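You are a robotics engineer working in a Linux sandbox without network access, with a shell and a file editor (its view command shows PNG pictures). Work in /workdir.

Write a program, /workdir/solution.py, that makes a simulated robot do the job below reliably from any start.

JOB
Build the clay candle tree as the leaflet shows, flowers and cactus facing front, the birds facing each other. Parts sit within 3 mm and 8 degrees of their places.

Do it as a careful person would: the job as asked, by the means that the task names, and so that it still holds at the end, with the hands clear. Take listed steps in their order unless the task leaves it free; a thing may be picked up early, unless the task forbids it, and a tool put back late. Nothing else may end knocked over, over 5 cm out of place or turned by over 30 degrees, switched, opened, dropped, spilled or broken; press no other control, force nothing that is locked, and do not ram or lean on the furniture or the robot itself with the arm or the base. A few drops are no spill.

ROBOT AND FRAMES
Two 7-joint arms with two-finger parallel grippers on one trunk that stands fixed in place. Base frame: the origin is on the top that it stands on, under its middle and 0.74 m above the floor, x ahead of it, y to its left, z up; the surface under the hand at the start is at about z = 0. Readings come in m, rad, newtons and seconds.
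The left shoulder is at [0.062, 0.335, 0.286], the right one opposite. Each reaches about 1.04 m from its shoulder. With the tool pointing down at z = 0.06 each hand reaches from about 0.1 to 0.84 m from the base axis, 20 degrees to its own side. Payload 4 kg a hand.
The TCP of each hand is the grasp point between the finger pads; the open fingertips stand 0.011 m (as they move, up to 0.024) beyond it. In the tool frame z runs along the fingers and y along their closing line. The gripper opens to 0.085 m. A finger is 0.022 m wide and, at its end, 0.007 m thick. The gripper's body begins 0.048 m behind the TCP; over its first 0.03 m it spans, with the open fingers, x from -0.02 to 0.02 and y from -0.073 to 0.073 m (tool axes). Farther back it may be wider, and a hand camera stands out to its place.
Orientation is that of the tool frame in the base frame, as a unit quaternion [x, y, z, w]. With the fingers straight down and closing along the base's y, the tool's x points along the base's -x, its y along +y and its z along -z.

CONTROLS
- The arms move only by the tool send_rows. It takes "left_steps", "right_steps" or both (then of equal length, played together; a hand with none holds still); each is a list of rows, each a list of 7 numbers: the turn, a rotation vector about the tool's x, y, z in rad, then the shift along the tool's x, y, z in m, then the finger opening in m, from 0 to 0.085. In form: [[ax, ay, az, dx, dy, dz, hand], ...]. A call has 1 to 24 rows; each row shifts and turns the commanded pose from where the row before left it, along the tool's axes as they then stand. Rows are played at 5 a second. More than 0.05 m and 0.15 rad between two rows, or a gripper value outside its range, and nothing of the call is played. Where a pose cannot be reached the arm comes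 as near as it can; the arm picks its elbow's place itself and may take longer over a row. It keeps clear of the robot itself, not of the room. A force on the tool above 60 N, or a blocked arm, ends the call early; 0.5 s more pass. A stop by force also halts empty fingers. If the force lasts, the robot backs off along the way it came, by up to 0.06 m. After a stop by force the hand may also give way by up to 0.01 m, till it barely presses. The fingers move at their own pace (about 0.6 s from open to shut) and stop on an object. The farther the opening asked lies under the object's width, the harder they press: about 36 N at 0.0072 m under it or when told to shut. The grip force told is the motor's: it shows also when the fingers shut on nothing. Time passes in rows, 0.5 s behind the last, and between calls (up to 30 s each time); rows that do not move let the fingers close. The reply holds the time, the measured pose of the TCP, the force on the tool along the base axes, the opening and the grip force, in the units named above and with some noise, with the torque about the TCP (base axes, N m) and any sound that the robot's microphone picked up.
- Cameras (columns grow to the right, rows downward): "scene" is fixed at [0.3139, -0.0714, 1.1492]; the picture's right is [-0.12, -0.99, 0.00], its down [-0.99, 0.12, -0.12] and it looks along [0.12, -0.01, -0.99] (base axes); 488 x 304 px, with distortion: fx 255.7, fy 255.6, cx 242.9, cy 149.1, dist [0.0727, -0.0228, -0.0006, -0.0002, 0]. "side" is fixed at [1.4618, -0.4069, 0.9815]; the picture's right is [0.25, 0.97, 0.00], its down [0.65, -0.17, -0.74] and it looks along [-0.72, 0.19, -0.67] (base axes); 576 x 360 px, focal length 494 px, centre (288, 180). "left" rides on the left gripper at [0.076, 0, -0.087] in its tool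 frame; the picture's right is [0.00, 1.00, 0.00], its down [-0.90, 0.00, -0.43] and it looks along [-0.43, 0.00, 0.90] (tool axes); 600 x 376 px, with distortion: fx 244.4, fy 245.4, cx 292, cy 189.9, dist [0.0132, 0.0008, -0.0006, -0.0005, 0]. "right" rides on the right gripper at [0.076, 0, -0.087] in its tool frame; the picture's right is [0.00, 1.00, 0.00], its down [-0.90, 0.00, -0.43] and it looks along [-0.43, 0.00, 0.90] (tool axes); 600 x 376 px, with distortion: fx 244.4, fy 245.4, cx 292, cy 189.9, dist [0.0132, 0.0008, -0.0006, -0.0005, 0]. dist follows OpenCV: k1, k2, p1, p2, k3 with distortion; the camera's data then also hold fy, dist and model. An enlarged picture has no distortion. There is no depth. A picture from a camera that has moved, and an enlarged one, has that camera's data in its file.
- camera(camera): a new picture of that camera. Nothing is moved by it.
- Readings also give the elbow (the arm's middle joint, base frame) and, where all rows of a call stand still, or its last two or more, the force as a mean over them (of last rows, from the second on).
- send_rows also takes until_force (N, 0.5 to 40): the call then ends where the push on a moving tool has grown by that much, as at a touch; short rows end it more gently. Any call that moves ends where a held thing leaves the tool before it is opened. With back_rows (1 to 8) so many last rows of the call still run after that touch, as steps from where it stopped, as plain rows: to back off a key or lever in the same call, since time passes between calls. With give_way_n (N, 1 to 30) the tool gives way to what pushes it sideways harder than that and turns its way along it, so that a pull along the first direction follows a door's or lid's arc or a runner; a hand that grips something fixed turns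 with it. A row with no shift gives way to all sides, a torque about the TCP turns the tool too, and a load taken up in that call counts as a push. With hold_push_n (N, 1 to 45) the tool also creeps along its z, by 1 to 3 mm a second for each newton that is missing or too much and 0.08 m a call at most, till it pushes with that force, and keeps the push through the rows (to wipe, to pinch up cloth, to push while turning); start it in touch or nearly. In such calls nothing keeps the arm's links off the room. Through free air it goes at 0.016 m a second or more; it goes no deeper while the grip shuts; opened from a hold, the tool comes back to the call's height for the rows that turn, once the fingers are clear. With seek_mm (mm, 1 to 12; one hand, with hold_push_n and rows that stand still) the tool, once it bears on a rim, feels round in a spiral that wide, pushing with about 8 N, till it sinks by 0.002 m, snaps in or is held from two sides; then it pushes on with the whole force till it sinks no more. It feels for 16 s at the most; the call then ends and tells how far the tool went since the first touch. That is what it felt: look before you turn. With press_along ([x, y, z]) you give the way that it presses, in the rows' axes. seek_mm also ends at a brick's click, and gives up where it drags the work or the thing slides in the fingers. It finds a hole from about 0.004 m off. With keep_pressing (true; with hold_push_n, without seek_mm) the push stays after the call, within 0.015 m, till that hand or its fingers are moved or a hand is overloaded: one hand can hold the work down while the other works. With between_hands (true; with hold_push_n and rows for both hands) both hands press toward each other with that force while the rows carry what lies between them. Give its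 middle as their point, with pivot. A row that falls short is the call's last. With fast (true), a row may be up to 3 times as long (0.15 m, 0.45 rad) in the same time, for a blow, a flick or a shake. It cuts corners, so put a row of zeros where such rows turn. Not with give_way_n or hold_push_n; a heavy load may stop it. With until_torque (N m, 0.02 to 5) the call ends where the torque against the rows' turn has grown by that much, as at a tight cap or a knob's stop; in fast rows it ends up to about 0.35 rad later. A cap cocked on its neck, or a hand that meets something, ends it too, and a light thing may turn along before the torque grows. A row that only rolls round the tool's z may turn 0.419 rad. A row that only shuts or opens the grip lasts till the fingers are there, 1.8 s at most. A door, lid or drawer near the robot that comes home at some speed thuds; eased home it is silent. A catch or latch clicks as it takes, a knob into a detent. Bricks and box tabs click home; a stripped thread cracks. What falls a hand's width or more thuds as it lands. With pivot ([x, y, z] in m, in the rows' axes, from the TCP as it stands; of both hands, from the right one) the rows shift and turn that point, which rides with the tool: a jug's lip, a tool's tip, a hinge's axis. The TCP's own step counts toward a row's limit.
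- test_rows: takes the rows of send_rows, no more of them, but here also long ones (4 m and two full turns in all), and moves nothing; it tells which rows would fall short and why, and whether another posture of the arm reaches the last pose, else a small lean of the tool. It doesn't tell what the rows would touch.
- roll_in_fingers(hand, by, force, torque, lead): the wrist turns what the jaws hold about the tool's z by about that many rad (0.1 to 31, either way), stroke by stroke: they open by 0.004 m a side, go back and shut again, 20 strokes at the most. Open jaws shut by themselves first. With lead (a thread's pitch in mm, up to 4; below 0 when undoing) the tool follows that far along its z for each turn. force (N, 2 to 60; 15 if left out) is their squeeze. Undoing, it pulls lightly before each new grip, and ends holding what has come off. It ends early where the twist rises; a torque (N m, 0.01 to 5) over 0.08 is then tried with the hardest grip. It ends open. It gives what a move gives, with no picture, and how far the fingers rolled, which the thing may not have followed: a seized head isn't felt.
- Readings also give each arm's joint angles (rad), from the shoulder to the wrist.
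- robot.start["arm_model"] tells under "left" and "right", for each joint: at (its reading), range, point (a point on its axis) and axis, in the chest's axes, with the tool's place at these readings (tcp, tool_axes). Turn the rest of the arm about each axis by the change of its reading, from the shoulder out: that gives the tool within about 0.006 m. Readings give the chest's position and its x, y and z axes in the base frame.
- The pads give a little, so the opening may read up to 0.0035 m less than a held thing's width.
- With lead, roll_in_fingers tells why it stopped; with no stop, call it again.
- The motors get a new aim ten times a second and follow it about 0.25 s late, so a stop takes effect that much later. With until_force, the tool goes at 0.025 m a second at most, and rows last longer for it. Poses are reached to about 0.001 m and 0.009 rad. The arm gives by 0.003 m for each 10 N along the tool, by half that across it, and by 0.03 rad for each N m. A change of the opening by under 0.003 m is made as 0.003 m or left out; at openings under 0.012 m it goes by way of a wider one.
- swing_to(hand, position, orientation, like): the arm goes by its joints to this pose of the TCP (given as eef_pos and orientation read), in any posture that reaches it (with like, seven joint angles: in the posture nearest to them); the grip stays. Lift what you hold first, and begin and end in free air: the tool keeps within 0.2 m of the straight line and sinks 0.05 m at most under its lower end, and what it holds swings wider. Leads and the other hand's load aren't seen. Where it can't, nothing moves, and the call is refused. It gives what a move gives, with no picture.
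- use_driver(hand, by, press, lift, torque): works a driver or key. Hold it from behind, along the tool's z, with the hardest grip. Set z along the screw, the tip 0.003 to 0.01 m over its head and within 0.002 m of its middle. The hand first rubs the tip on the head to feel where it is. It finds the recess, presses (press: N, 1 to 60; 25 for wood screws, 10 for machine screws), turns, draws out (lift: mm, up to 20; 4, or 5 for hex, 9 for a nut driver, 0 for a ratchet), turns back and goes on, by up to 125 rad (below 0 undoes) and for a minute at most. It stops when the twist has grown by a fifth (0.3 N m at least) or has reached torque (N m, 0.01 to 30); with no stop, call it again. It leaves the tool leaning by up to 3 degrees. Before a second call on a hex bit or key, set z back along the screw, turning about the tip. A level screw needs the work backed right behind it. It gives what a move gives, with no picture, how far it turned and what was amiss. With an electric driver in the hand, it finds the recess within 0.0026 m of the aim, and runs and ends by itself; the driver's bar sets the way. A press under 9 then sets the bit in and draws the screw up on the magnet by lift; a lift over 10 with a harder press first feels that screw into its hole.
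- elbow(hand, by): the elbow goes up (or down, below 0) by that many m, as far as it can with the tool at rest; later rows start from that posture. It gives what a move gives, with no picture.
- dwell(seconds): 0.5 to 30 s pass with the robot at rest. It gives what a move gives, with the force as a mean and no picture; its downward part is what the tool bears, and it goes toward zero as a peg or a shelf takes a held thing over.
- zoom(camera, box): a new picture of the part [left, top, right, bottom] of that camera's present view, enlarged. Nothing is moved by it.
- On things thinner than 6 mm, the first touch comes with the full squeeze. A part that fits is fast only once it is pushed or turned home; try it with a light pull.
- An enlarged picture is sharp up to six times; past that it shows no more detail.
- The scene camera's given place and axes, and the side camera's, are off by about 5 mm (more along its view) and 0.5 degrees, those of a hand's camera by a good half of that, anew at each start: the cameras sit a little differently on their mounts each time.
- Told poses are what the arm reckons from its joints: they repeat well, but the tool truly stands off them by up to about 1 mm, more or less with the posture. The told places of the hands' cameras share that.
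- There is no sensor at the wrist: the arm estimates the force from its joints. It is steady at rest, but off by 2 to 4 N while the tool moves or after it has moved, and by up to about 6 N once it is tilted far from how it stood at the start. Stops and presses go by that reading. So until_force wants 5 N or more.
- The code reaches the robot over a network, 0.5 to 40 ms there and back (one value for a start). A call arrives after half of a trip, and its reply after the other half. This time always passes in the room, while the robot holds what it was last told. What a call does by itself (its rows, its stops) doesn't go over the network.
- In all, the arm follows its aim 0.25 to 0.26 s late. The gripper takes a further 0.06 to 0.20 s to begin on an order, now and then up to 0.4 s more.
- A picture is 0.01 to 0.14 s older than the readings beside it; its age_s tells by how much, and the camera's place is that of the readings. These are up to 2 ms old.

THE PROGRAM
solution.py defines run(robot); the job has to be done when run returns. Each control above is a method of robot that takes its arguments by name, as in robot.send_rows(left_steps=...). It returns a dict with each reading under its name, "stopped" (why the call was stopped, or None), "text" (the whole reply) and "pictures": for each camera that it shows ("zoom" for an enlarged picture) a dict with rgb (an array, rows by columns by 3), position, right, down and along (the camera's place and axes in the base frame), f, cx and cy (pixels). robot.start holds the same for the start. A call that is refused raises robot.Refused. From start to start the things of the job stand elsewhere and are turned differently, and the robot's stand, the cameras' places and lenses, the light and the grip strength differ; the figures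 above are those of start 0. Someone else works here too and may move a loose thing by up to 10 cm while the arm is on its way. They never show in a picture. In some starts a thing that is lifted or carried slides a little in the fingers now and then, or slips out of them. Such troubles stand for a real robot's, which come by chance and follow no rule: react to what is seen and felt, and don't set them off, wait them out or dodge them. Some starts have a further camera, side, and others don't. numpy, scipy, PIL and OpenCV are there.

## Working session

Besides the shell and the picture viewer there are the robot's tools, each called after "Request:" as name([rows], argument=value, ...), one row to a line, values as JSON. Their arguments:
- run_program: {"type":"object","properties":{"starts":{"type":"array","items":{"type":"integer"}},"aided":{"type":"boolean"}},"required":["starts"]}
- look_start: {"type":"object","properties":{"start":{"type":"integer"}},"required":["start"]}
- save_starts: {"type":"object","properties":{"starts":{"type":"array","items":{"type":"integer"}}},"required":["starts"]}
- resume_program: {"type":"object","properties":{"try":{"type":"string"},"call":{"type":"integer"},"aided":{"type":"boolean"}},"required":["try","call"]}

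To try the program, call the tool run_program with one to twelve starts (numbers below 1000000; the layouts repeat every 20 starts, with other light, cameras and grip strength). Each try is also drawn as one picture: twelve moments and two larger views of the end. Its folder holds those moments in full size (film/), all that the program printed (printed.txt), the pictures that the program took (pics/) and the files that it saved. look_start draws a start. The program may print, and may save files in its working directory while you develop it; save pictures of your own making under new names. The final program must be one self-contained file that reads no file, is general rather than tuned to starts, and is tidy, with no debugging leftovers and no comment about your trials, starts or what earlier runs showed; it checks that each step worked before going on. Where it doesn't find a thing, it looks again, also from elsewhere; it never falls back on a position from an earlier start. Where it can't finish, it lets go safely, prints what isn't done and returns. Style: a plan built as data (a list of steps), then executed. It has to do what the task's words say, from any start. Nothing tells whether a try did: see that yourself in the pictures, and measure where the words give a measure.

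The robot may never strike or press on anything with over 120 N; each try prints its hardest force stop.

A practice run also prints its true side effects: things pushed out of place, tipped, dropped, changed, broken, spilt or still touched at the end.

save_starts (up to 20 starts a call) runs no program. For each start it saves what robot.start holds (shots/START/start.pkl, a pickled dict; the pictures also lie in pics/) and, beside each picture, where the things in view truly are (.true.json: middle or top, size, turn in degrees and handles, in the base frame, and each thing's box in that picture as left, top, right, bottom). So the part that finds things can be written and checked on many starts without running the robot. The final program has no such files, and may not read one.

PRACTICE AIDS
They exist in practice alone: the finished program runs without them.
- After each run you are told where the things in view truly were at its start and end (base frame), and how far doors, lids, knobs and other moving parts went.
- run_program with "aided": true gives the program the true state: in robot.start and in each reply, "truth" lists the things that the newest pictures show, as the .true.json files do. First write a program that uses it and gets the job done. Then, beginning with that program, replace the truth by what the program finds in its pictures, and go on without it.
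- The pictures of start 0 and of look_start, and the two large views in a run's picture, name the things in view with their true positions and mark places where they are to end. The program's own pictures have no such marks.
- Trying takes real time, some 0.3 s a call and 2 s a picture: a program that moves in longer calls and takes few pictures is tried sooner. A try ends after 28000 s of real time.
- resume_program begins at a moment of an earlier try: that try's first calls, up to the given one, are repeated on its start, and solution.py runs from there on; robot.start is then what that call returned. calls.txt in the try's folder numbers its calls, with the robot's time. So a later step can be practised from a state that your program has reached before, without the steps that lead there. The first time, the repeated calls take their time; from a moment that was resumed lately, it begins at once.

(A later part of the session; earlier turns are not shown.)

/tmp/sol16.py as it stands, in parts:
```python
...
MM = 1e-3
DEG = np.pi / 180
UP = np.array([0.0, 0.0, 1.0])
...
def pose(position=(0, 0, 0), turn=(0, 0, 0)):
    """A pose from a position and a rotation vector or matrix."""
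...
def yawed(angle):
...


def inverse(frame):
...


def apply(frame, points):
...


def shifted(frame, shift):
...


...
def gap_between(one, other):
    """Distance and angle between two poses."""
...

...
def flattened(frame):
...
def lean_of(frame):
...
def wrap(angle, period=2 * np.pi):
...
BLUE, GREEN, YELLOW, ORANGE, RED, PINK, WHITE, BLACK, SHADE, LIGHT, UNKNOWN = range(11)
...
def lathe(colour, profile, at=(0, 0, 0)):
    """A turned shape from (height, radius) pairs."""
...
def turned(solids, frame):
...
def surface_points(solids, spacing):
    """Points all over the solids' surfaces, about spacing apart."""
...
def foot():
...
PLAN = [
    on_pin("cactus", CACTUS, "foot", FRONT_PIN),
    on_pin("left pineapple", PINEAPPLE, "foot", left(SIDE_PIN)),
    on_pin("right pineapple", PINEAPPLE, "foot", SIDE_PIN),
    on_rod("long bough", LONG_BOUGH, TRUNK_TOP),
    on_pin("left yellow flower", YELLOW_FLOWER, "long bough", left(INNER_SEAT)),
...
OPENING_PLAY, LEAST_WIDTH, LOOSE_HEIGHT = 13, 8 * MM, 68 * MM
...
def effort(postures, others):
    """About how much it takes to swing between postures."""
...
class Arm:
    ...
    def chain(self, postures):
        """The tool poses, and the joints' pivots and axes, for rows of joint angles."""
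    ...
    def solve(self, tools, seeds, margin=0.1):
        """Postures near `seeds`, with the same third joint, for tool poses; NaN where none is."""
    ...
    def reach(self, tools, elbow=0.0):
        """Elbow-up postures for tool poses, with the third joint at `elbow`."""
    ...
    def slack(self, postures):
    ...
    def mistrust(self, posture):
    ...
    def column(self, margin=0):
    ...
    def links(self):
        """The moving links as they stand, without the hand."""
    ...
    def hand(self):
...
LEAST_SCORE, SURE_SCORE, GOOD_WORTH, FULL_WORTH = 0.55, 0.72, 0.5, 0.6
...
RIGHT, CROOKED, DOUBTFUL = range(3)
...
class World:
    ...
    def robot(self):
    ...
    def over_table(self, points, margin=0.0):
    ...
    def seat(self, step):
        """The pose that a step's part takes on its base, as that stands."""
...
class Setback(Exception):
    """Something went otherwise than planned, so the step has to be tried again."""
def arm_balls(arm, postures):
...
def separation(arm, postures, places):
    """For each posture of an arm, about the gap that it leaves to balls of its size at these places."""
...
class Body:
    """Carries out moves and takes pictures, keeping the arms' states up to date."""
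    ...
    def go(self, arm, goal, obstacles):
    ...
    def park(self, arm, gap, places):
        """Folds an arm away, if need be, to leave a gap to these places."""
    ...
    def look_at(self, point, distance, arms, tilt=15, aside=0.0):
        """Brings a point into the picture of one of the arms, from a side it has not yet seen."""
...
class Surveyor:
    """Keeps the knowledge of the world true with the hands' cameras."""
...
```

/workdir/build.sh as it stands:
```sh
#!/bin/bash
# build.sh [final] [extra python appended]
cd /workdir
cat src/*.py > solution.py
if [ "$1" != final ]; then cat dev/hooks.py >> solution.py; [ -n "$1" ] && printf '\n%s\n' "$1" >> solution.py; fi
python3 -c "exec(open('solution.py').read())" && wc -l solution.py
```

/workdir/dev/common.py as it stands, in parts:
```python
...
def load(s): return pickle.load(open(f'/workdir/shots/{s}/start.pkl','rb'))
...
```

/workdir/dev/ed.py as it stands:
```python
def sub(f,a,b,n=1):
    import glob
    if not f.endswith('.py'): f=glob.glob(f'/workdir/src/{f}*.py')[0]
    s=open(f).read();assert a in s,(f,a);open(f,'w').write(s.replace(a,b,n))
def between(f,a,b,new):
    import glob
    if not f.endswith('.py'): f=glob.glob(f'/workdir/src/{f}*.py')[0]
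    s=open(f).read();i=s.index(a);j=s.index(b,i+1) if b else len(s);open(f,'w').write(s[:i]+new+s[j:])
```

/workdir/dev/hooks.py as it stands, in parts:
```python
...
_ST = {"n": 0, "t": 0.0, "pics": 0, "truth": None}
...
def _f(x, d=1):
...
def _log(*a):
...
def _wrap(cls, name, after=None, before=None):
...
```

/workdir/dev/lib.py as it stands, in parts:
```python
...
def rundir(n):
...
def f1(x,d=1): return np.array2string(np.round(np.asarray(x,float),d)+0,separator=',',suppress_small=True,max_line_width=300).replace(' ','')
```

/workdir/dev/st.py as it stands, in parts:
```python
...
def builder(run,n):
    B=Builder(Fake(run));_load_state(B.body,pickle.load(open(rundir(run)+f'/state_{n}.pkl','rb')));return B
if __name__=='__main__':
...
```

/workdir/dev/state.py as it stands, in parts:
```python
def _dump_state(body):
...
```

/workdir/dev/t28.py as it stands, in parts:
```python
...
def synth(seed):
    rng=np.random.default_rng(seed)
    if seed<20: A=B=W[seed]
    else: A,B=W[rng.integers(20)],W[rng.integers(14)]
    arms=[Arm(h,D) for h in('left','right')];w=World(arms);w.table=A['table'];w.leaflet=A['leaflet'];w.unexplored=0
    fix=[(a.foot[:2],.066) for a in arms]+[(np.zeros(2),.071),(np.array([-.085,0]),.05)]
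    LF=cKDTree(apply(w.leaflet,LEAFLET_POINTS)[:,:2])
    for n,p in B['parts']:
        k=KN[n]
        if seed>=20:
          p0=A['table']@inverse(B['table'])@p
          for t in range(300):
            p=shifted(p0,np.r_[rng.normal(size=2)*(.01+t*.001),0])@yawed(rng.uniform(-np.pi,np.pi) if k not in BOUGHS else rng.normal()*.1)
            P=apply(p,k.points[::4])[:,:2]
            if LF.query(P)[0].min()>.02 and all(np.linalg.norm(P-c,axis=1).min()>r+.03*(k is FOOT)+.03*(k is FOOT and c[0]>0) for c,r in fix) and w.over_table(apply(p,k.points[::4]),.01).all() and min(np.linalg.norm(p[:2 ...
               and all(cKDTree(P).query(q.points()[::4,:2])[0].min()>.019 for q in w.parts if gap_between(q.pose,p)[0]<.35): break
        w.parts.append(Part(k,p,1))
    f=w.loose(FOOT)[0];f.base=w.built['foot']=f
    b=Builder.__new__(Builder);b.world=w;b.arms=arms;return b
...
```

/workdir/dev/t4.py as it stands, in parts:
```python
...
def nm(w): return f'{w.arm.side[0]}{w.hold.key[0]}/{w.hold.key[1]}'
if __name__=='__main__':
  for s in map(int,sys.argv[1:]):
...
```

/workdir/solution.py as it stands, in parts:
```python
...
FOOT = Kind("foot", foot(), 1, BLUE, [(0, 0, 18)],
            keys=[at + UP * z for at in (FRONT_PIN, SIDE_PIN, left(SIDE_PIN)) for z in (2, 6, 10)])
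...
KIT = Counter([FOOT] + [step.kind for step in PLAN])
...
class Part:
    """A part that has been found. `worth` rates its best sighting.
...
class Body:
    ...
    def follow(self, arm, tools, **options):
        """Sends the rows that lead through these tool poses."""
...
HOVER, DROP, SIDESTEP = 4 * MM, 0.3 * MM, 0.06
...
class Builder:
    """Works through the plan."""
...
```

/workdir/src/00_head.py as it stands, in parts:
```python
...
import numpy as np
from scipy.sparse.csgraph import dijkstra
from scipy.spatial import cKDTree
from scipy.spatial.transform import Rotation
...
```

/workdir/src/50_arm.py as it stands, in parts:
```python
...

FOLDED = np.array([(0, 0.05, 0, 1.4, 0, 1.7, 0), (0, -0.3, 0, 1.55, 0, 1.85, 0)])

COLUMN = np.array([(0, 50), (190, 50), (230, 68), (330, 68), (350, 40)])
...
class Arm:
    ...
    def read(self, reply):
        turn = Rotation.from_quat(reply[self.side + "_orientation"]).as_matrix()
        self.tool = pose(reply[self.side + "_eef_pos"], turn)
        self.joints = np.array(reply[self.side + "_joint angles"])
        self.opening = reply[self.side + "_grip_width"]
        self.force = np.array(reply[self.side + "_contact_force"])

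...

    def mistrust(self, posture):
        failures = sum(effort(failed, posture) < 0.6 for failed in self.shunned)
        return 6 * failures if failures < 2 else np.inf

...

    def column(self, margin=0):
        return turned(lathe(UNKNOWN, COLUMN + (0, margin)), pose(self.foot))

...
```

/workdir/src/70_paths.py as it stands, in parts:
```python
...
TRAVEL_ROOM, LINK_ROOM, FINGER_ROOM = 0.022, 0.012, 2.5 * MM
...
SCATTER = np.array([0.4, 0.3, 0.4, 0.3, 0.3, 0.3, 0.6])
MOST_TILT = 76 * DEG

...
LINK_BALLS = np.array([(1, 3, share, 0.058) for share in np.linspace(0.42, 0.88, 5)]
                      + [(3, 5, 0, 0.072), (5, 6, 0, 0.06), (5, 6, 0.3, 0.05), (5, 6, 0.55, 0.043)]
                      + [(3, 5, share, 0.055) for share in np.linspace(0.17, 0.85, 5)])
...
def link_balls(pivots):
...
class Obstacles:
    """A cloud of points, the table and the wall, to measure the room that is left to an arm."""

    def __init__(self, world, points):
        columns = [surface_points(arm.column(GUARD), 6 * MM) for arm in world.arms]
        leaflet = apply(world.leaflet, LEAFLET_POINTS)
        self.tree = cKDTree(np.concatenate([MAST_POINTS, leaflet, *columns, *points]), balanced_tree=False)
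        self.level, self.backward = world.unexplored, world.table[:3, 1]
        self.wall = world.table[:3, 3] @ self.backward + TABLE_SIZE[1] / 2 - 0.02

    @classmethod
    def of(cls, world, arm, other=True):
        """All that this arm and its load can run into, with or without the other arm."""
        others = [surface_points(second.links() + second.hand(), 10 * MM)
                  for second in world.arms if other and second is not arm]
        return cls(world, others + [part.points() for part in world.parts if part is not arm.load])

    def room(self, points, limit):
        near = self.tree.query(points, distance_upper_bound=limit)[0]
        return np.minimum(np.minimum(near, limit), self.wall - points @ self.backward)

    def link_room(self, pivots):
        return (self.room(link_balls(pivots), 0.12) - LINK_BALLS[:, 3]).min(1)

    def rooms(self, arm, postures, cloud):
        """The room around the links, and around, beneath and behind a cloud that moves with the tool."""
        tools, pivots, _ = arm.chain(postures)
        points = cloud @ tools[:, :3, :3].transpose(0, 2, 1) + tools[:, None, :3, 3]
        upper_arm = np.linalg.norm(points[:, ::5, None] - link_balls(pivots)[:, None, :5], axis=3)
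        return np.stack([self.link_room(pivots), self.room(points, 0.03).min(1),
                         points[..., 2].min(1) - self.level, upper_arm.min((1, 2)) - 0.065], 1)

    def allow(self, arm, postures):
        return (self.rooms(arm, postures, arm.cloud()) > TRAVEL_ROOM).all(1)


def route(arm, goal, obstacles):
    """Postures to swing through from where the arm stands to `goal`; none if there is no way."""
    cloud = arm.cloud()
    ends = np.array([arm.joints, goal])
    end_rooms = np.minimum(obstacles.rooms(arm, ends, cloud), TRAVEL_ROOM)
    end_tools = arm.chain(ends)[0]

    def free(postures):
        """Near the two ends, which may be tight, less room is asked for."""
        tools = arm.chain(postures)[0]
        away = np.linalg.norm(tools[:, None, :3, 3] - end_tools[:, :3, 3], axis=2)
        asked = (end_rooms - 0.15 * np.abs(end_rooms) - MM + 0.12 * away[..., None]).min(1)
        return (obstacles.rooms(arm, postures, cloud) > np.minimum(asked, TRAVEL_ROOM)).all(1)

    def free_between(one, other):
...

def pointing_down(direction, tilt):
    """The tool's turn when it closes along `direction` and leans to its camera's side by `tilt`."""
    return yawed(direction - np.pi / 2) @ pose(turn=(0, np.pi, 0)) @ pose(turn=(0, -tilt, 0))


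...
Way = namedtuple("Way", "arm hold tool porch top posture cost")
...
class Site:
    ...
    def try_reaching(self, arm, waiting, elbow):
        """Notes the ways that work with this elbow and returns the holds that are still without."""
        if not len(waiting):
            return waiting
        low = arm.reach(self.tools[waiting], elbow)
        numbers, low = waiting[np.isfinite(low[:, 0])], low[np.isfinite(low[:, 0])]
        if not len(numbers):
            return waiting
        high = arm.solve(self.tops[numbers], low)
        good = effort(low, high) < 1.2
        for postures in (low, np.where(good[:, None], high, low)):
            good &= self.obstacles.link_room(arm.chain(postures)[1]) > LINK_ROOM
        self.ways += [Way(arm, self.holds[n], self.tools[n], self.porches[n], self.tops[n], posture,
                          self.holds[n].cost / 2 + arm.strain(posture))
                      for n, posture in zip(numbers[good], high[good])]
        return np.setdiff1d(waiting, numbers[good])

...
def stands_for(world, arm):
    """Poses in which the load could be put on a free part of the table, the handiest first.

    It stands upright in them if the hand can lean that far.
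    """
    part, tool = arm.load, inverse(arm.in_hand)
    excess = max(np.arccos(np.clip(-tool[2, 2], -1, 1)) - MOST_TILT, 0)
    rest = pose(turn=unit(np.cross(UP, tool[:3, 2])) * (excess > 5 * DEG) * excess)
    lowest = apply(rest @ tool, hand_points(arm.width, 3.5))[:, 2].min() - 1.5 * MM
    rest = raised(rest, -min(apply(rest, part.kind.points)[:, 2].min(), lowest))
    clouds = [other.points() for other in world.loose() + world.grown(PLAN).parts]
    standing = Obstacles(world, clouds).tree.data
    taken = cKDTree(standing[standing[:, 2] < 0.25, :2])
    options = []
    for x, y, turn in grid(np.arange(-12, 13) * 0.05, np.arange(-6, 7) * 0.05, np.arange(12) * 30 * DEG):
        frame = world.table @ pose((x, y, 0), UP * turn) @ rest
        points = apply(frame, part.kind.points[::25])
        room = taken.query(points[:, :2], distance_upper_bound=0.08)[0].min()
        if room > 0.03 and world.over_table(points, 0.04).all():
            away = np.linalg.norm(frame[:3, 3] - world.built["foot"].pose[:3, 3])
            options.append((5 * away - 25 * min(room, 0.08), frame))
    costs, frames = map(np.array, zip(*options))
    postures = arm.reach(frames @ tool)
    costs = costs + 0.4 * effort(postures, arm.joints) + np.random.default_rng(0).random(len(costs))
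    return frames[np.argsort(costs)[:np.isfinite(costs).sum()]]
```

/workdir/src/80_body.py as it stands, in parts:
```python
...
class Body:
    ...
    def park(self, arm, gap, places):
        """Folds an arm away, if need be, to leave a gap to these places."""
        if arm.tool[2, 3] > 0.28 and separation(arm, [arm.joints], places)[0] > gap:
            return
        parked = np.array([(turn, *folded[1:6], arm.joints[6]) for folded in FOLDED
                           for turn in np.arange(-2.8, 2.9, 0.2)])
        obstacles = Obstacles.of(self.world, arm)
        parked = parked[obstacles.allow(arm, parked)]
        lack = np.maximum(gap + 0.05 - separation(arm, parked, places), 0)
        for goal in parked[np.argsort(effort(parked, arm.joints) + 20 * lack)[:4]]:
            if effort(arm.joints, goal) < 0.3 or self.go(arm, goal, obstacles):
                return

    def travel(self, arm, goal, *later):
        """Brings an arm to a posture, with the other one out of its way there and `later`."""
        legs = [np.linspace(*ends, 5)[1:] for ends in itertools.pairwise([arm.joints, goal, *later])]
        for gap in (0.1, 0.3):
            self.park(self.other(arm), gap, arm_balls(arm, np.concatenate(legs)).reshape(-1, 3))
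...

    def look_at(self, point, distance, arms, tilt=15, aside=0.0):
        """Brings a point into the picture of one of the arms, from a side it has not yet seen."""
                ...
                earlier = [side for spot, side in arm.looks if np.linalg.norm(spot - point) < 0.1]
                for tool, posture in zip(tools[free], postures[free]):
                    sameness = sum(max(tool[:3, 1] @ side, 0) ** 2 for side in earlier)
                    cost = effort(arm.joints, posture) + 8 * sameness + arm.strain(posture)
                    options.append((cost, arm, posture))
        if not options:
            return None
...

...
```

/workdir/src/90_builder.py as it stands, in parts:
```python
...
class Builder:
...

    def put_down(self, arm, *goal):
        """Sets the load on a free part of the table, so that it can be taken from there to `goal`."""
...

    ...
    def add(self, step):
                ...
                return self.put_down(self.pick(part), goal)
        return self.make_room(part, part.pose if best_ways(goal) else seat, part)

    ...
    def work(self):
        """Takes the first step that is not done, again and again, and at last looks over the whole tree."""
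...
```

```bash
cd /workdir/dev; cp -r ../src /tmp/src_before_rrt; cat > /tmp/p.py <<'EOF'
from ed import *
sub('50','''FOLDED = np.array([(0, 0.05, 0, 1.4, 0, 1.7, 0), (0, -0.3, 0, 1.55, 0, 1.85, 0)])
''','''# Postures with the hand well up, in which an arm can turn about its column.
FOLDED = np.array([(0, 0.05, 0, 1.4, 0, 1.7, 0), (0, -0.3, 0, 1.55, 0, 1.85, 0), (0, 0.45, 0, 1.2, 0, 1.5, 0)])
''')
between('50','    def mistrust(','    def column(','''    def mistrust(self, postures):
        failures = sum(effort(failed, postures[..., :len(failed)]) < 0.6 for failed in self.shunned)
        return np.where(failures < 2, 6 * failures, np.inf)

    def strain(self, postures):
        """How poorly postures suit: joints near their ends, a stretched arm, a wrist by the other arm."""
        apart = np.linalg.norm(self.chain(postures)[1][:, 5, :2] - self.foot[:2] * (1, -1), axis=1)
        lacks = np.maximum([0.35 - self.slack(postures), 0.7 - postures[:, 3], 0.28 - apart], 0)
        return (3, 5, 15) @ lacks + self.mistrust(postures)

    def upper_arm(self):
        """The room that the arm takes when it stands as upright as it can."""
        return turned(lathe(UNKNOWN, [(290, 62), (770, 62)]), pose(self.foot))

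''')
between('70','''    @classmethod
    def of(''','def pointing_down(','''    @classmethod
    def of(cls, world, arm, other=True):
        """All that this arm and its load can run into, with the other arm as it is or folded away."""
        others = [surface_points(second.links() + second.hand() if other else second.upper_arm(), 10 * MM)
                  for second in world.arms if second is not arm]
        return cls(world, others + [part.points() for part in world.parts if part is not arm.load])

    def room(self, points, limit):
        near = self.tree.query(points, distance_upper_bound=limit)[0]
        return np.minimum(np.minimum(near, limit), self.wall - points @ self.backward)

    def link_room(self, pivots):
        return (self.room(link_balls(pivots), 0.12) - LINK_BALLS[:, 3]).min(1)

    def cloud_room(self, clouds):
        """The least room around each copy of a cloud. A few points tell which others need asking."""
        cloud = clouds[0]
        _, firsts, cells = np.unique(np.rint(cloud / 0.03) @ (1, 1e2, 1e4), return_index=True, return_inverse=True)
        coarse = self.room(clouds[:, firsts], 0.08)
        rooms = np.tile(np.minimum(coarse.min(1, keepdims=True), 0.03), len(cloud))
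        unsure = coarse[:, cells] - np.linalg.norm(cloud - cloud[firsts[cells]], axis=1) < rooms
        rooms[unsure] = self.room(clouds[unsure], 0.03)
        return rooms.min(1)

    def rooms(self, arm, postures, cloud):
        """The room around the links, and around, beneath and behind a cloud that moves with the tool."""
        tools, pivots, _ = arm.chain(postures)
        points = cloud @ tools[:, :3, :3].transpose(0, 2, 1) + tools[:, None, :3, 3]
        upper_arm = np.linalg.norm(points[:, ::5, None] - link_balls(pivots)[:, None, :5], axis=3)
        return np.stack([self.link_room(pivots), self.cloud_room(points),
                         points[..., 2].min(1) - self.level, upper_arm.min((1, 2)) - 0.065], 1)

    def allow(self, arm, postures):
        return (self.rooms(arm, postures, arm.cloud()) > TRAVEL_ROOM).all(1)


def detours(arm, ends):
    """Postures by way of which an arm might get from one end to the other: the likely ones, then any."""
    between = np.linspace(*ends, 5)
    tools = arm.chain(between)[0]
    vias = [arm.solve(pose(UP * rise) @ tools, between) for rise in (0.04, 0.09, 0.16, 0.25, 0.35)]
    vias = np.concatenate(vias + [np.where((1, 0, 0, 0, 0, 0, 1), between, folded) for folded in FOLDED])
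    vias = vias[np.isfinite(vias[:, 0])]
    yield from vias[np.argsort(effort(vias[:, None], ends).sum(1))]
    chance = np.random.default_rng(len(arm.shunned))
    for _ in range(MOST_DETOURS):
        middle = chance.choice(vias if chance.random() < 0.6 else ends)
        via = middle + chance.normal(size=7) * SCATTER * chance.uniform(0.3, 1.6)
        if arm.slack(via) > 0.1 and via[3] > 0.4:
            yield via


def route(arm, goal, obstacles):
    """Postures to swing through from where the arm stands to `goal`; none if there is no way.

    Paths are grown from both ends till two of them meet.
    """
    cloud, ends = arm.cloud(), np.array([arm.joints, goal])
    end_rooms = np.minimum(obstacles.rooms(arm, ends, cloud), TRAVEL_ROOM)
    end_places = arm.chain(ends)[0][:, :3, 3]

    def free(postures):
        """Near the two ends, which may be tight, less room is asked for."""
        away = np.linalg.norm(arm.chain(postures)[0][:, None, :3, 3] - end_places, axis=2)
        asked = (end_rooms - 0.15 * np.abs(end_rooms) - MM + 0.12 * away[..., None]).min(1)
        return (obstacles.rooms(arm, postures, cloud) > np.minimum(asked, TRAVEL_ROOM)).all(1)

    def share_free(one, other):
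        postures = np.linspace(one, other, 6 + int(np.abs(other - one) @ (60, 60, 35, 45, 25, 30, 12)))
        for first in range(1, len(postures), 12):
            passed = free(postures[first:first + 12])
            if not passed.all():
                return 0.8 * (first + passed.argmin() - 1) / len(postures)
        return 1

    def grow(paths, target):
        path = paths[effort(np.array([path[-1] for path in paths]), target).argmin()]
        share = share_free(path[-1], target)
        if share * effort(path[-1], target) > 0.05 or share == 1:
            path = [*path, path[-1] + share * (target - path[-1])]
            paths.append(path)
        return path, share == 1

    def shortened(path):
        reached = next((n for n in range(len(path) - 1, 1, -1) if share_free(path[0], path[n]) == 1), 1)
        return [path[reached]] + (shortened(path[reached:]) if path[reached + 1:] else [])

    trees = [[[end]] for end in ends]
    for number, target in enumerate(itertools.chain([goal], detours(arm, ends))):
        if not number or free(target[None])[0]:
            one = grow(trees[number % 2], target)[0]
            other, met = grow(trees[1 - number % 2], one[-1])
            if met:
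                path = one + other[-2::-1]
                return shortened(path[::-1] if number % 2 else path)
    return []


''')
sub('70','MOST_TILT = 76 * DEG','MOST_TILT, MOST_DETOURS = 76 * DEG, 1500')
sub('70','''        self.ways += [Way(arm, self.holds[n], self.tools[n], self.porches[n], self.tops[n], posture,
                          self.holds[n].cost / 2 + arm.strain(posture))
                      for n, posture in zip(numbers[good], high[good])]
''','''        if good.any():
            self.ways += [Way(arm, self.holds[n], self.tools[n], self.porches[n], self.tops[n], posture,
                              self.holds[n].cost / 2 + strain)
                          for n, posture, strain in zip(numbers[good], high[good], arm.strain(high[good]))]
''')
sub('70','''    postures = arm.reach(frames @ tool)
    costs = costs + 0.4 * effort(postures, arm.joints) + np.random.default_rng(0).random(len(costs))
    return frames[np.argsort(costs)[:np.isfinite(costs).sum()]]
''','''    postures = arm.reach(frames @ tool)
    costs = costs + 0.4 * effort(postures, arm.joints) + arm.strain(np.nan_to_num(postures))
    costs += np.random.default_rng(0).random(len(costs))
    return frames[np.argsort(costs)[:np.isfinite(costs).sum()]]
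''')
sub('00','from scipy.sparse.csgraph import dijkstra\n','')
sub('80','''        lack = np.maximum(gap + 0.05 - separation(arm, parked, places), 0)
        for goal in parked[np.argsort(effort(parked, arm.joints) + 20 * lack)[:4]]:
''','''        nearness = np.exp(-np.minimum(separation(arm, parked, places), gap + 0.05) / 0.06)
        for goal in parked[np.argsort(effort(parked, arm.joints) + 20 * nearness)[:4]]:
''')
between('80','''        legs = [np.linspace(*ends, 5)''','    def look_at(','''        path = route(arm, goal, Obstacles.of(self.world, arm, other=False))
        legs = [np.linspace(*ends, 6)[1:] for ends in itertools.pairwise([arm.joints, *path, *later])]
        for gap in (0.1, 0.3) if path else ():
            self.park(self.other(arm), gap, arm_balls(arm, np.concatenate(legs)).reshape(-1, 3))
            if self.go(arm, goal, Obstacles.of(self.world, arm)):
                return
        arm.shunned.append(goal[:4])
        raise Setback("there is no free way")

''')
sub('80','''                for tool, posture in zip(tools[free], postures[free]):
                    sameness = sum(max(tool[:3, 1] @ side, 0) ** 2 for side in earlier)
                    cost = effort(arm.joints, posture) + 8 * sameness + arm.strain(posture)
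                    options.append((cost, arm, posture))
''','''                sameness = sum(np.maximum(tools[:, :3, 1] @ side, 0) ** 2 for side in earlier)
                costs = effort(arm.joints, postures) + 8 * sameness + arm.strain(postures)
                options += [(cost, arm, posture) for cost, posture in zip(costs[free], postures[free])]
''')
EOF
../py /tmp/p.py; cat > a.py <<'EOF'
from st import *
for run,n in(('16.54',98),('16.51',389),('16.52',427),('16.55',91),('16.58',131),('16.58',132),('16.59',225),('16.59',534)):
    if not os.path.exists(rundir(run)+f'/state_{n}.pkl'): continue
    B=builder(run,n);w=B.world
    arm=next(a for a in B.arms if a.shunned);o=B.body.other(arm);goal=arm.shunned[-1]
    print(run,n,arm.side,f1(arm.joints,2),f1(arm.tool[:3,3]/MM,0),'->',f1(goal,2),f1(arm.chain(goal[None])[0][0,:3,3]/MM,0),'other',f1(o.joints,2))
    for other in(True,False):
        ob=Obstacles.of(w,arm,other);out=[]
        for k in range(3):
            arm.shunned=[goal]*k;t=time.time();r=route(arm,goal,ob)
            out.append('%d/%.1f/%.1fs'%(len(r),sum(effort(a,b) for a,b in zip([arm.joints]+r,r)),time.time()-t))
        print('   ',other,f1(ob.rooms(arm,np.array([arm.joints,goal]),arm.cloud())/MM,0).replace('\n',''),*out,flush=True)
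EOF
../py a.py | cut -c1-220
```

```text
16.54 98 right [0.11,0.05,-0.1,1.4,0.01,1.7,0.68] [384.,-263.,434.] -> [1.61,0.99,-0.6,1.03,0.52,1.25,-0.31] [-114.,270.,114.] other [0.2,-0.3,0.,1.55,0.,1.85,-0.58]
    True [[48.,30.,344.,198.],[26.,30.,23.,256.]] 3/2.7/2.3s 4/4.5/6.0s 3/3.4/12.0s
    False [[48.,30.,344.,198.],[35.,30.,23.,256.]] 2/2.9/2.1s 2/2.9/2.1s 2/2.9/1.9s
16.51 389 left [1.31,1.03,-0.03,0.87,-0.17,0.94,0.59] [194.,-410.,107.] -> [1.58,0.26,0.,1.89,0.14,0.66,-0.38] [81.,-144.,228.] other [-0.39,-0.3,0.01,1.55,0.,1.85,-0.53]
    True [[32.,30.,-11.,286.],[48.,19.,109.,234.]] 3/3.6/1.4s 4/2.7/1.7s 3/3.5/2.2s
    False [[32.,30.,-11.,286.],[48.,19.,109.,234.]] 4/3.4/1.9s 3/3.1/2.0s 4/3.5/2.2s
16.52 427 left [1.52,0.61,-0.27,1.95,1.32,0.36,1.52] [42.,-224.,107.] -> [1.42,0.54,0.,1.28,0.43,0.96,2.21] [255.,-285.,299.] other [-0.19,-0.3,0.01,1.55,0.,1.85,-0.36]
    True [[21.,23.,-12.,258.],[40.,30.,180.,269.]] 4/2.2/4.3s 3/2.8/2.4s 3/4.1/5.1s
    False [[21.,23.,-12.,258.],[40.,30.,180.,269.]] 4/2.2/5.0s 3/2.8/2.7s 3/4.1/6.0s
16.55 91 right [1.92,-0.3,-0.05,1.55,-0.02,1.85,0.68] [-19.,-161.,478.] -> [1.24,1.04,0.,0.83,-0.33,1.4,-1.16] [172.,297.,116.] other [0.03,0.05,0.03,1.4,0.,1.7,-0.8]
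    True [[44.,30.,387.,138.],[32.,19.,23.,254.]] 5/3.3/1.3s 3/3.4/1.2s 4/4.0/1.2s
    False [[44.,30.,387.,138.],[32.,19.,23.,254.]] 2/5.3/1.1s 3/3.1/0.7s 2/3.5/0.6s
16.58 131 left [1.34,0.98,0.02,0.82,-0.02,1.34,0.1] [214.,-307.,139.] -> [1.34,0.98,0.02,0.82,-0.02,1.34,0.1] [215.,-307.,138.] other [2.31,-0.3,-0.05,1.55,-0.02,1.85,0.55]
    True [[7.,21.,30.,260.],[7.,21.,30.,260.]] 1/0.0/0.0s 1/0.0/0.0s 1/0.0/0.0s
    False [[32.,21.,30.,260.],[32.,21.,30.,260.]] 1/0.0/0.0s 1/0.0/0.0s 1/0.0/0.0s
16.58 132 left [1.34,0.98,0.02,0.82,-0.02,1.34,0.1] [214.,-307.,139.] -> [1.49,0.81,-0.6,1.43,0.49,1.05,-0.36] [-72.,-190.,114.] other [1.93,-0.3,-0.04,1.55,-0.01,1.85,0.58]
    True [[26.,21.,30.,260.],[-39.,30.,6.,251.]] 0/0.0/19.7s 0/0.0/19.6s 0/0.0/20.5s
    False [[32.,21.,30.,260.],[36.,30.,6.,251.]] 4/5.4/2.6s 4/4.0/1.4s 5/2.9/1.3s
16.59 225 right [2.31,-0.3,-0.05,1.55,-0.02,1.85,0.22] [-79.,-205.,477.] -> [1.15,0.82,0.,1.32,0.,1.,0.81] [292.,193.,95.] other [-0.04,-0.3,-0.02,1.55,-0.01,1.85,-2.22]
    True [[47.,30.,386.,136.],[36.,29.,4.,261.]] 4/4.9/1.6s 2/3.3/1.2s 3/2.4/1.3s
    False [[47.,30.,386.,136.],[36.,29.,4.,261.]] 3/4.4/2.0s 2/3.3/1.1s 3/2.4/1.2s
16.59 534 left [2.49,0.05,-0.12,1.4,0.,1.7,1.06] [-224.,161.,434.] -> [1.64,0.58,0.,1.41,0.36,1.41,0.87] [135.,-121.,227.] other [-0.34,0.05,0.06,1.4,0.,1.7,-0.78]
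    True [[21.,30.,343.,201.],[37.,30.,133.,226.]] 3/3.8/2.5s 3/4.0/2.0s 4/5.5/2.9s
    False [[21.,30.,343.,201.],[27.,30.,133.,226.]] 3/3.8/2.2s 3/4.0/2.2s 4/5.5/3.4s
```

```bash
cd /workdir/dev; cat > /tmp/p.py <<'EOF'
from ed import *
sub('80','''            if self.go(arm, goal, Obstacles.of(self.world, arm)):
                return
        arm.shunned''','''            obstacles = Obstacles.of(self.world, arm)
            if obstacles.rooms(arm, goal[None], arm.cloud())[0, :2].min() > 0 and self.go(arm, goal, obstacles):
                return
        arm.shunned''')
EOF
../py /tmp/p.py; cat t4.py | head -20; cat > sim.py <<'EOF'
"""sim.py [-d] seed...: the whole job on a kinematic stand-in (no pictures); -d drops parts"""
from t28 import *
class Kin:
    class Refused(Exception): pass
    def __init__(s,B): s.B=B;s.q={a.side:a.joints.copy() for a in B.arms};s.open={a.side:.085 for a in B.arms};s.t=0;s.swings=0;s.hook=None
    def reply(s):
        r={'stopped':None}
        for a in s.B.arms:
            T=a.chain(s.q[a.side][None])[0][0]
            r.update({a.side+'_eef_pos':T[:3,3],a.side+'_orientation':Rotation.from_matrix(T[:3,:3]).as_quat(),a.side+'_joint angles':s.q[a.side],a.side+'_grip_width':s.open[a.side],a.side+'_contact_force':[0,0,0]})
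        return r
    def send_rows(s,left_steps=None,right_steps=None,**k):
        a=s.B.arms[left_steps is None];T=a.aim
        for r in left_steps or right_steps:
            T=T@pose(r[3:6],r[:3]);q=a.solve([T],s.q[a.side],0)[0];s.t+=.2
            if np.isfinite(q[0]): s.q[a.side]=s.q[a.side]+wrap(q-s.q[a.side])
            s.open[a.side]=r[6] or a.width*MM
        s.t+=.5;return s.reply()
    def swing_to(s,hand,like,**k):
        s.t+=.5+3*np.abs(s.q[hand]-like).max();s.q[hand]=np.array(like);s.swings+=1
        if s.hook: s.hook(hand)
        return s.reply()
def settled(part):
    """where a part that is let go comes to rest"""
    f=part.pose;lean=lean_of(f)
    if lean<.5: return flattened(f)
    z=f[:3,2];h=np.arctan2(z[1],z[0]);rest=min(part.kind.falls,key=lambda r:abs(lean_of(r)-lean))
    return pose(part.middle()*(1,1,0))@yawed(h)@shifted(rest,-apply(rest,UP*part.kind.height/2)*(1,1,0))
def make(seed,log):
    B=synth(seed);w=B.world;w.unexplored=LOOSE_HEIGHT
    b=B.body=Body.__new__(Body);b.arms=B.arms;b.world=w;b.robot=Kin(B);b.wide=b.enlarged=lambda *a,**k:None
    e=B.eyes=Surveyor(b);w.notice=lambda v:None;w.unexplained=lambda *a:[]
    for a in B.arms: a.mount=a.mount
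    def note(arm,part): arm.in_hand=inverse(arm.tool)@part.pose;return True
    def reloc(arm,part):
        if part.worth==0: part.pose=settled(part)
        part.worth=FULL_WORTH
    e.note_load=note;e.relocate=reloc;e.check_load=lambda a:True;e.past_load=e.measure_tree=e.get_ready=e.inspect=e.measure_seated=lambda *a:None
    e.bough_yields=lambda a:False;e.judge=lambda p,v:setattr(p,'state',RIGHT)
    for n in('put_down','make_room'):
        def f(*a,old=getattr(B,n),n=n): log(n[0]+':'+(a[0].load if n=='put_down' else a[0]).kind.name.replace(' ','_'));return old(*a)
        setattr(B,n,f)
    def attempt(action,*a):
        try: action(*a)
        except Setback as s: log('['+str(s).replace('there is ','')+']');return False
        return True
    B.attempt=attempt
    return B
def drop_place(w,part,near,rng):
    others=Obstacles(w,[p.points() for p in w.parts if p is not part])
    for t in range(500):
        rest=part.kind.falls[rng.integers(len(part.kind.falls))]
        f=pose(np.r_[near[:2]+rng.normal(size=2)*(.03+t*.0005),0])@yawed(rng.uniform(-np.pi,np.pi))@rest
        P=apply(f,part.kind.points)
        if others.room(P,.01).min()>.001 and w.over_table(P).all(): return f
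def go(seed,drop):
    out=[];B=make(seed,out.append);w=B.world;rng=np.random.default_rng(seed+drop*1000);t0=time.time()
    if drop:
        step=PLAN[rng.integers(len(PLAN))];R=B.body.robot
        def place(arm,st,old=B.place):
            if st is step and not B.__dict__.get('dropped'):
                B.dropped=True;part=arm.load;u=rng.uniform();near=part.pose[:3,3]*(1-u)+u*w.seat(st)[:3,3];arm.load=None
                part.pose=drop_place(w,part,near,rng);part.worth=FULL_WORTH
                out.append('DROP '+st.name+f1(part.pose[:2,3]/MM,0).replace('.','')+'L%.0f'%(lean_of(part.pose)/DEG)+' r%.0f'%(gap_between(flattened(part.pose),w.built['foot'].pose)[0]/MM));B.drop_part=part;raise Setback('slip')
            return old(arm,st)
        B.place=place
    B.work();B.attempt(B.withdraw)
    undone=[s.name for s in PLAN if s.name not in w.built]
    o2=[k+(f'x{n}' if (n:=len(list(g)))>1 else '') for k,g in itertools.groupby(out)]
    print(seed,'FAIL '+undone[0] if undone else 'ok','t%.0f sw%d cpu%.0f'%(B.body.robot.t,B.body.robot.swings,time.time()-t0),*o2,flush=True)
    return B
if __name__=='__main__':
    d=[a for a in sys.argv[1:] if a.startswith('-d')];d=int(d[0][2:] or 1) if d else 0
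    for s in sys.argv[1:]:
        if s[0]!='-': go(int(s),d)
EOF
time ../py sim.py 14 12
```

```text
from lib import *
import time
def world_of(s):
    d=load(s);arms=[Arm(h,d) for h in('left','right')];w=World(arms)
    v=View.of(d['pictures']['scene'],robot=w.robot());v.grey=w.table_colour(v);w.find_furniture(v)
    for a in arms:
        u=View.of(d['pictures'][a.side],robot=w.robot());u.grey=w.table_colour(u)
        if u.grey is not None: w.find_furniture(u)
    for t in truth(s):
        k=NM.get(t['name'],t['name'])
        if k in KN: w.parts.append(Part(KN[k],pose([*t['centre'][:2],0])@yawed(t['yaw']*DEG),1))
    for f in sorted(glob.glob('/workdir/runs/*_start*/log.txt'))[::-1]:
        if int(f.split('start')[-1].split('/')[0].split('_')[0])%20!=s: continue
        for l in open(f):
            if ' READY ' in l:
                for k,x,y in re.findall(r'(\w+)\[(-?\d+),(-?\d+)\]0.[56]',l):
                    k=KN[k.replace('_',' ')];p=np.array([int(x),int(y),0])*MM
                    if len(w.loose(k))<KIT[k] and all(np.linalg.norm(q.pose[:3,3]-p)>.025 for q in w.parts): w.parts.append(Part(k,pose(p),1))
    w.unexplored=0;f=w.loose(FOOT)[0];f.base=w.built['foot']=f
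    return w
14 FAIL right cup t665 sw157 cpu196 [no cup is to be seen]x2 [no free way] [no cup is to be seen]x4
12 ok t482 sw82 cpu100 m:pink_flower p:pink_flower
real	4m56.623s
user	4m50.562s
sys	0m0.385s
```

```bash
cd /workdir/dev; grep -l "slipped out" ../runs/*/log.txt; for f in $(grep -l "slipped out" ../runs/*/log.txt); do echo == $f; grep -B7 -A1 "slipped out" $f | grep -v "fit\|notice" | cut -c1-200; done
```

```text
../runs/011_start0/log.txt
../runs/016_start45/log.txt
../runs/016_start47/log.txt
== ../runs/011_start0/log.txt
 131  192.2   straight l 1.5 err [0.2,-0.1,-0.2] [0.1,0.1,0.] F [0.2,-0.2,0.2] 
 132  195.9   straight l 77.3 err [-0.2,0.1,0.] [0.,0.1,0.] F [-0.3,1.1,2.2] {'until_force': 8}
 133  197.5   grip l 0 -> 0.0381 drift [0.2,-0.1,0.1][0.2,0.,0.1]
 135  198.9   straight l 77.5 err [-0.3,0.3,0.3] [0.1,0.,0.2] F [0.1,0.,-1.7] 
 136  204.6 STOPPED swing_to stopped (left hand): the held thing left the tool; the commanded pose is now the measured one
 136  204.6 SETBACK the part slipped out
 136  204.6 STEP long bough cpu 49
== ../runs/016_start45/log.txt
 399  644.8   grip l 0.041 -> 0.0408 drift [0.,0.,0.][0.,0.,0.]
 400  646.5   straight l 3.5 err [-0.3,0.2,0.] [0.1,-0.,0.] F [2.3,-1.3,0.8] 
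 401  649.3   straight l 56.0 err [-0.1,0.1,-0.6] [0.1,-0.,0.] F [1.6,-0.2,1.4] {'until_force': 8}
 402  650.4   grip l 0 -> 0.0279 drift [-0.1,-0.1,-0.3][0.,0.,0.]
 404  652.0 STOPPED send_rows stopped in row 3 (left hand): the held thing left the tool; the commanded pose is now the measured one
 404  652.0 NOTE miss cup[400,-150]0.60
 404  652.0 SETBACK the part slipped out
 404  652.0 NOTE review 13
== ../runs/016_start47/log.txt
 122  197.1   straight r 4.6 err [-0.,0.2,0.] [0.2,0.2,-0.] F [-1.2,0.,0.4] 
 123  200.8   straight r 77.8 err [0.1,-0.1,-0.] [0.1,0.2,-0.] F [-2.6,0.7,2.3] {'until_force': 8}
 124  201.9   grip r 0 -> 0.0381 drift [-0.1,-0.1,-0.][0.,0.,0.]
 126  203.4   straight r 77.8 err [-0.,-0.2,0.4] [0.1,0.2,-0.] F [-2.,0.4,-2.3] 
 127  205.8 STOPPED swing_to stopped (right hand): the held thing left the tool; the commanded pose is now the measured one
 127  205.8 NOTE miss long_bough[449,-94]0.60
 127  205.8 SETBACK the part slipped out
 127  205.8 NOTE review 3
```

```bash
cd /workdir/dev; cat > drop.py <<'EOF'

_DROPS = {}
_b_init, _swing = Builder.__init__, Body.swing
def _init2(self, robot):
    _b_init(self, robot)
    rng = np.random.default_rng(int(abs(robot.start["pictures"]["scene"]["position"][0]) * 1e6))
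    kinds = [k for k in KIT if k is not FOOT]
    for i in rng.choice(len(kinds), _NDROPS, replace=False):
        steps = [s for s in PLAN if s.kind is kinds[i]]
        _DROPS[steps[rng.integers(len(steps))].name] = max(rng.uniform(-0.3, 1), 0)
    _log("NOTE drops", *[f"{k}:{v:.1f}" for k, v in _DROPS.items()])
def _swing2(self, arm, goal):
    if arm.load and _ST.get("drop") is not None:
        share = _ST.pop("drop")
        if share > 0.1:
            _swing(self, arm, arm.joints + share * (goal - arm.joints))
        _log("NOTE DROP", arm.load.kind.name, _f(arm.load.pose[:3, 3] / MM, 0))
        self.robot.send_rows(**{arm.side + "_steps": [[0] * 6 + [arm.width * MM + 0.006]] * 3})
        self.follow(arm, [arm.aim])
    _swing(self, arm, goal)
Builder.__init__, Body.swing = _init2, _swing2
_wrap(Builder, "add", before=lambda s, step: _ST.update(drop=_DROPS.pop(step.name, None)))
EOF
cat >> hooks.py <<'EOF'

EOF
cat state.py >> hooks.py; cat >> hooks.py <<'EOF'


_wrap(Body, "__init__", lambda s, *a: _ST.update(body=s))
_wrap(Setback, "__init__", lambda s, *a: _pickle.dump(_dump_state(_ST["body"]), open(f"state_{_ST['n']}.pkl", "wb")))
_wrap(Builder, "put_down", before=lambda s, *a: _pickle.dump(_dump_state(_ST["body"]), open(f"state_{_ST['n']}_put.pkl", "wb")))
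EOF
cat > /tmp/p.py <<'EOF'
from ed import *
sub('/workdir/dev/sim.py','''    b=B.body=Body''','''    rng=np.random.default_rng(seed)
    for k,n in (KIT-Counter(p.kind for p in w.parts)).items():
        for _ in range(n):
            ob=Obstacles(w,[p.points() for p in w.parts])
            while True:
                f=w.table@pose((rng.uniform(-.45,.45),rng.uniform(-.25,.1),0));P=apply(f,k.points)
                if ob.room(P,.03).min()>.025: w.parts.append(Part(k,f,1));break
    b=B.body=Body''')
EOF
../py /tmp/p.py; cd ..; ./build.sh "_NDROPS = 2
$(cat dev/drop.py)"; cp solution.py /tmp/sol17.py; python3 dev/lint.py 2>&1 | tail; cd dev; (../py sim.py -d 0 1 2 3 4 5 6 7 8 9 10 11 12 13 14 15 16 17 18 19 > /tmp/simA.txt 2>&1 &)
```

```text
2506 solution.py
undefined []
unused ['run']
unread attrs ['force']
unknown attrs ['astype']
long 5 lines 2265
```

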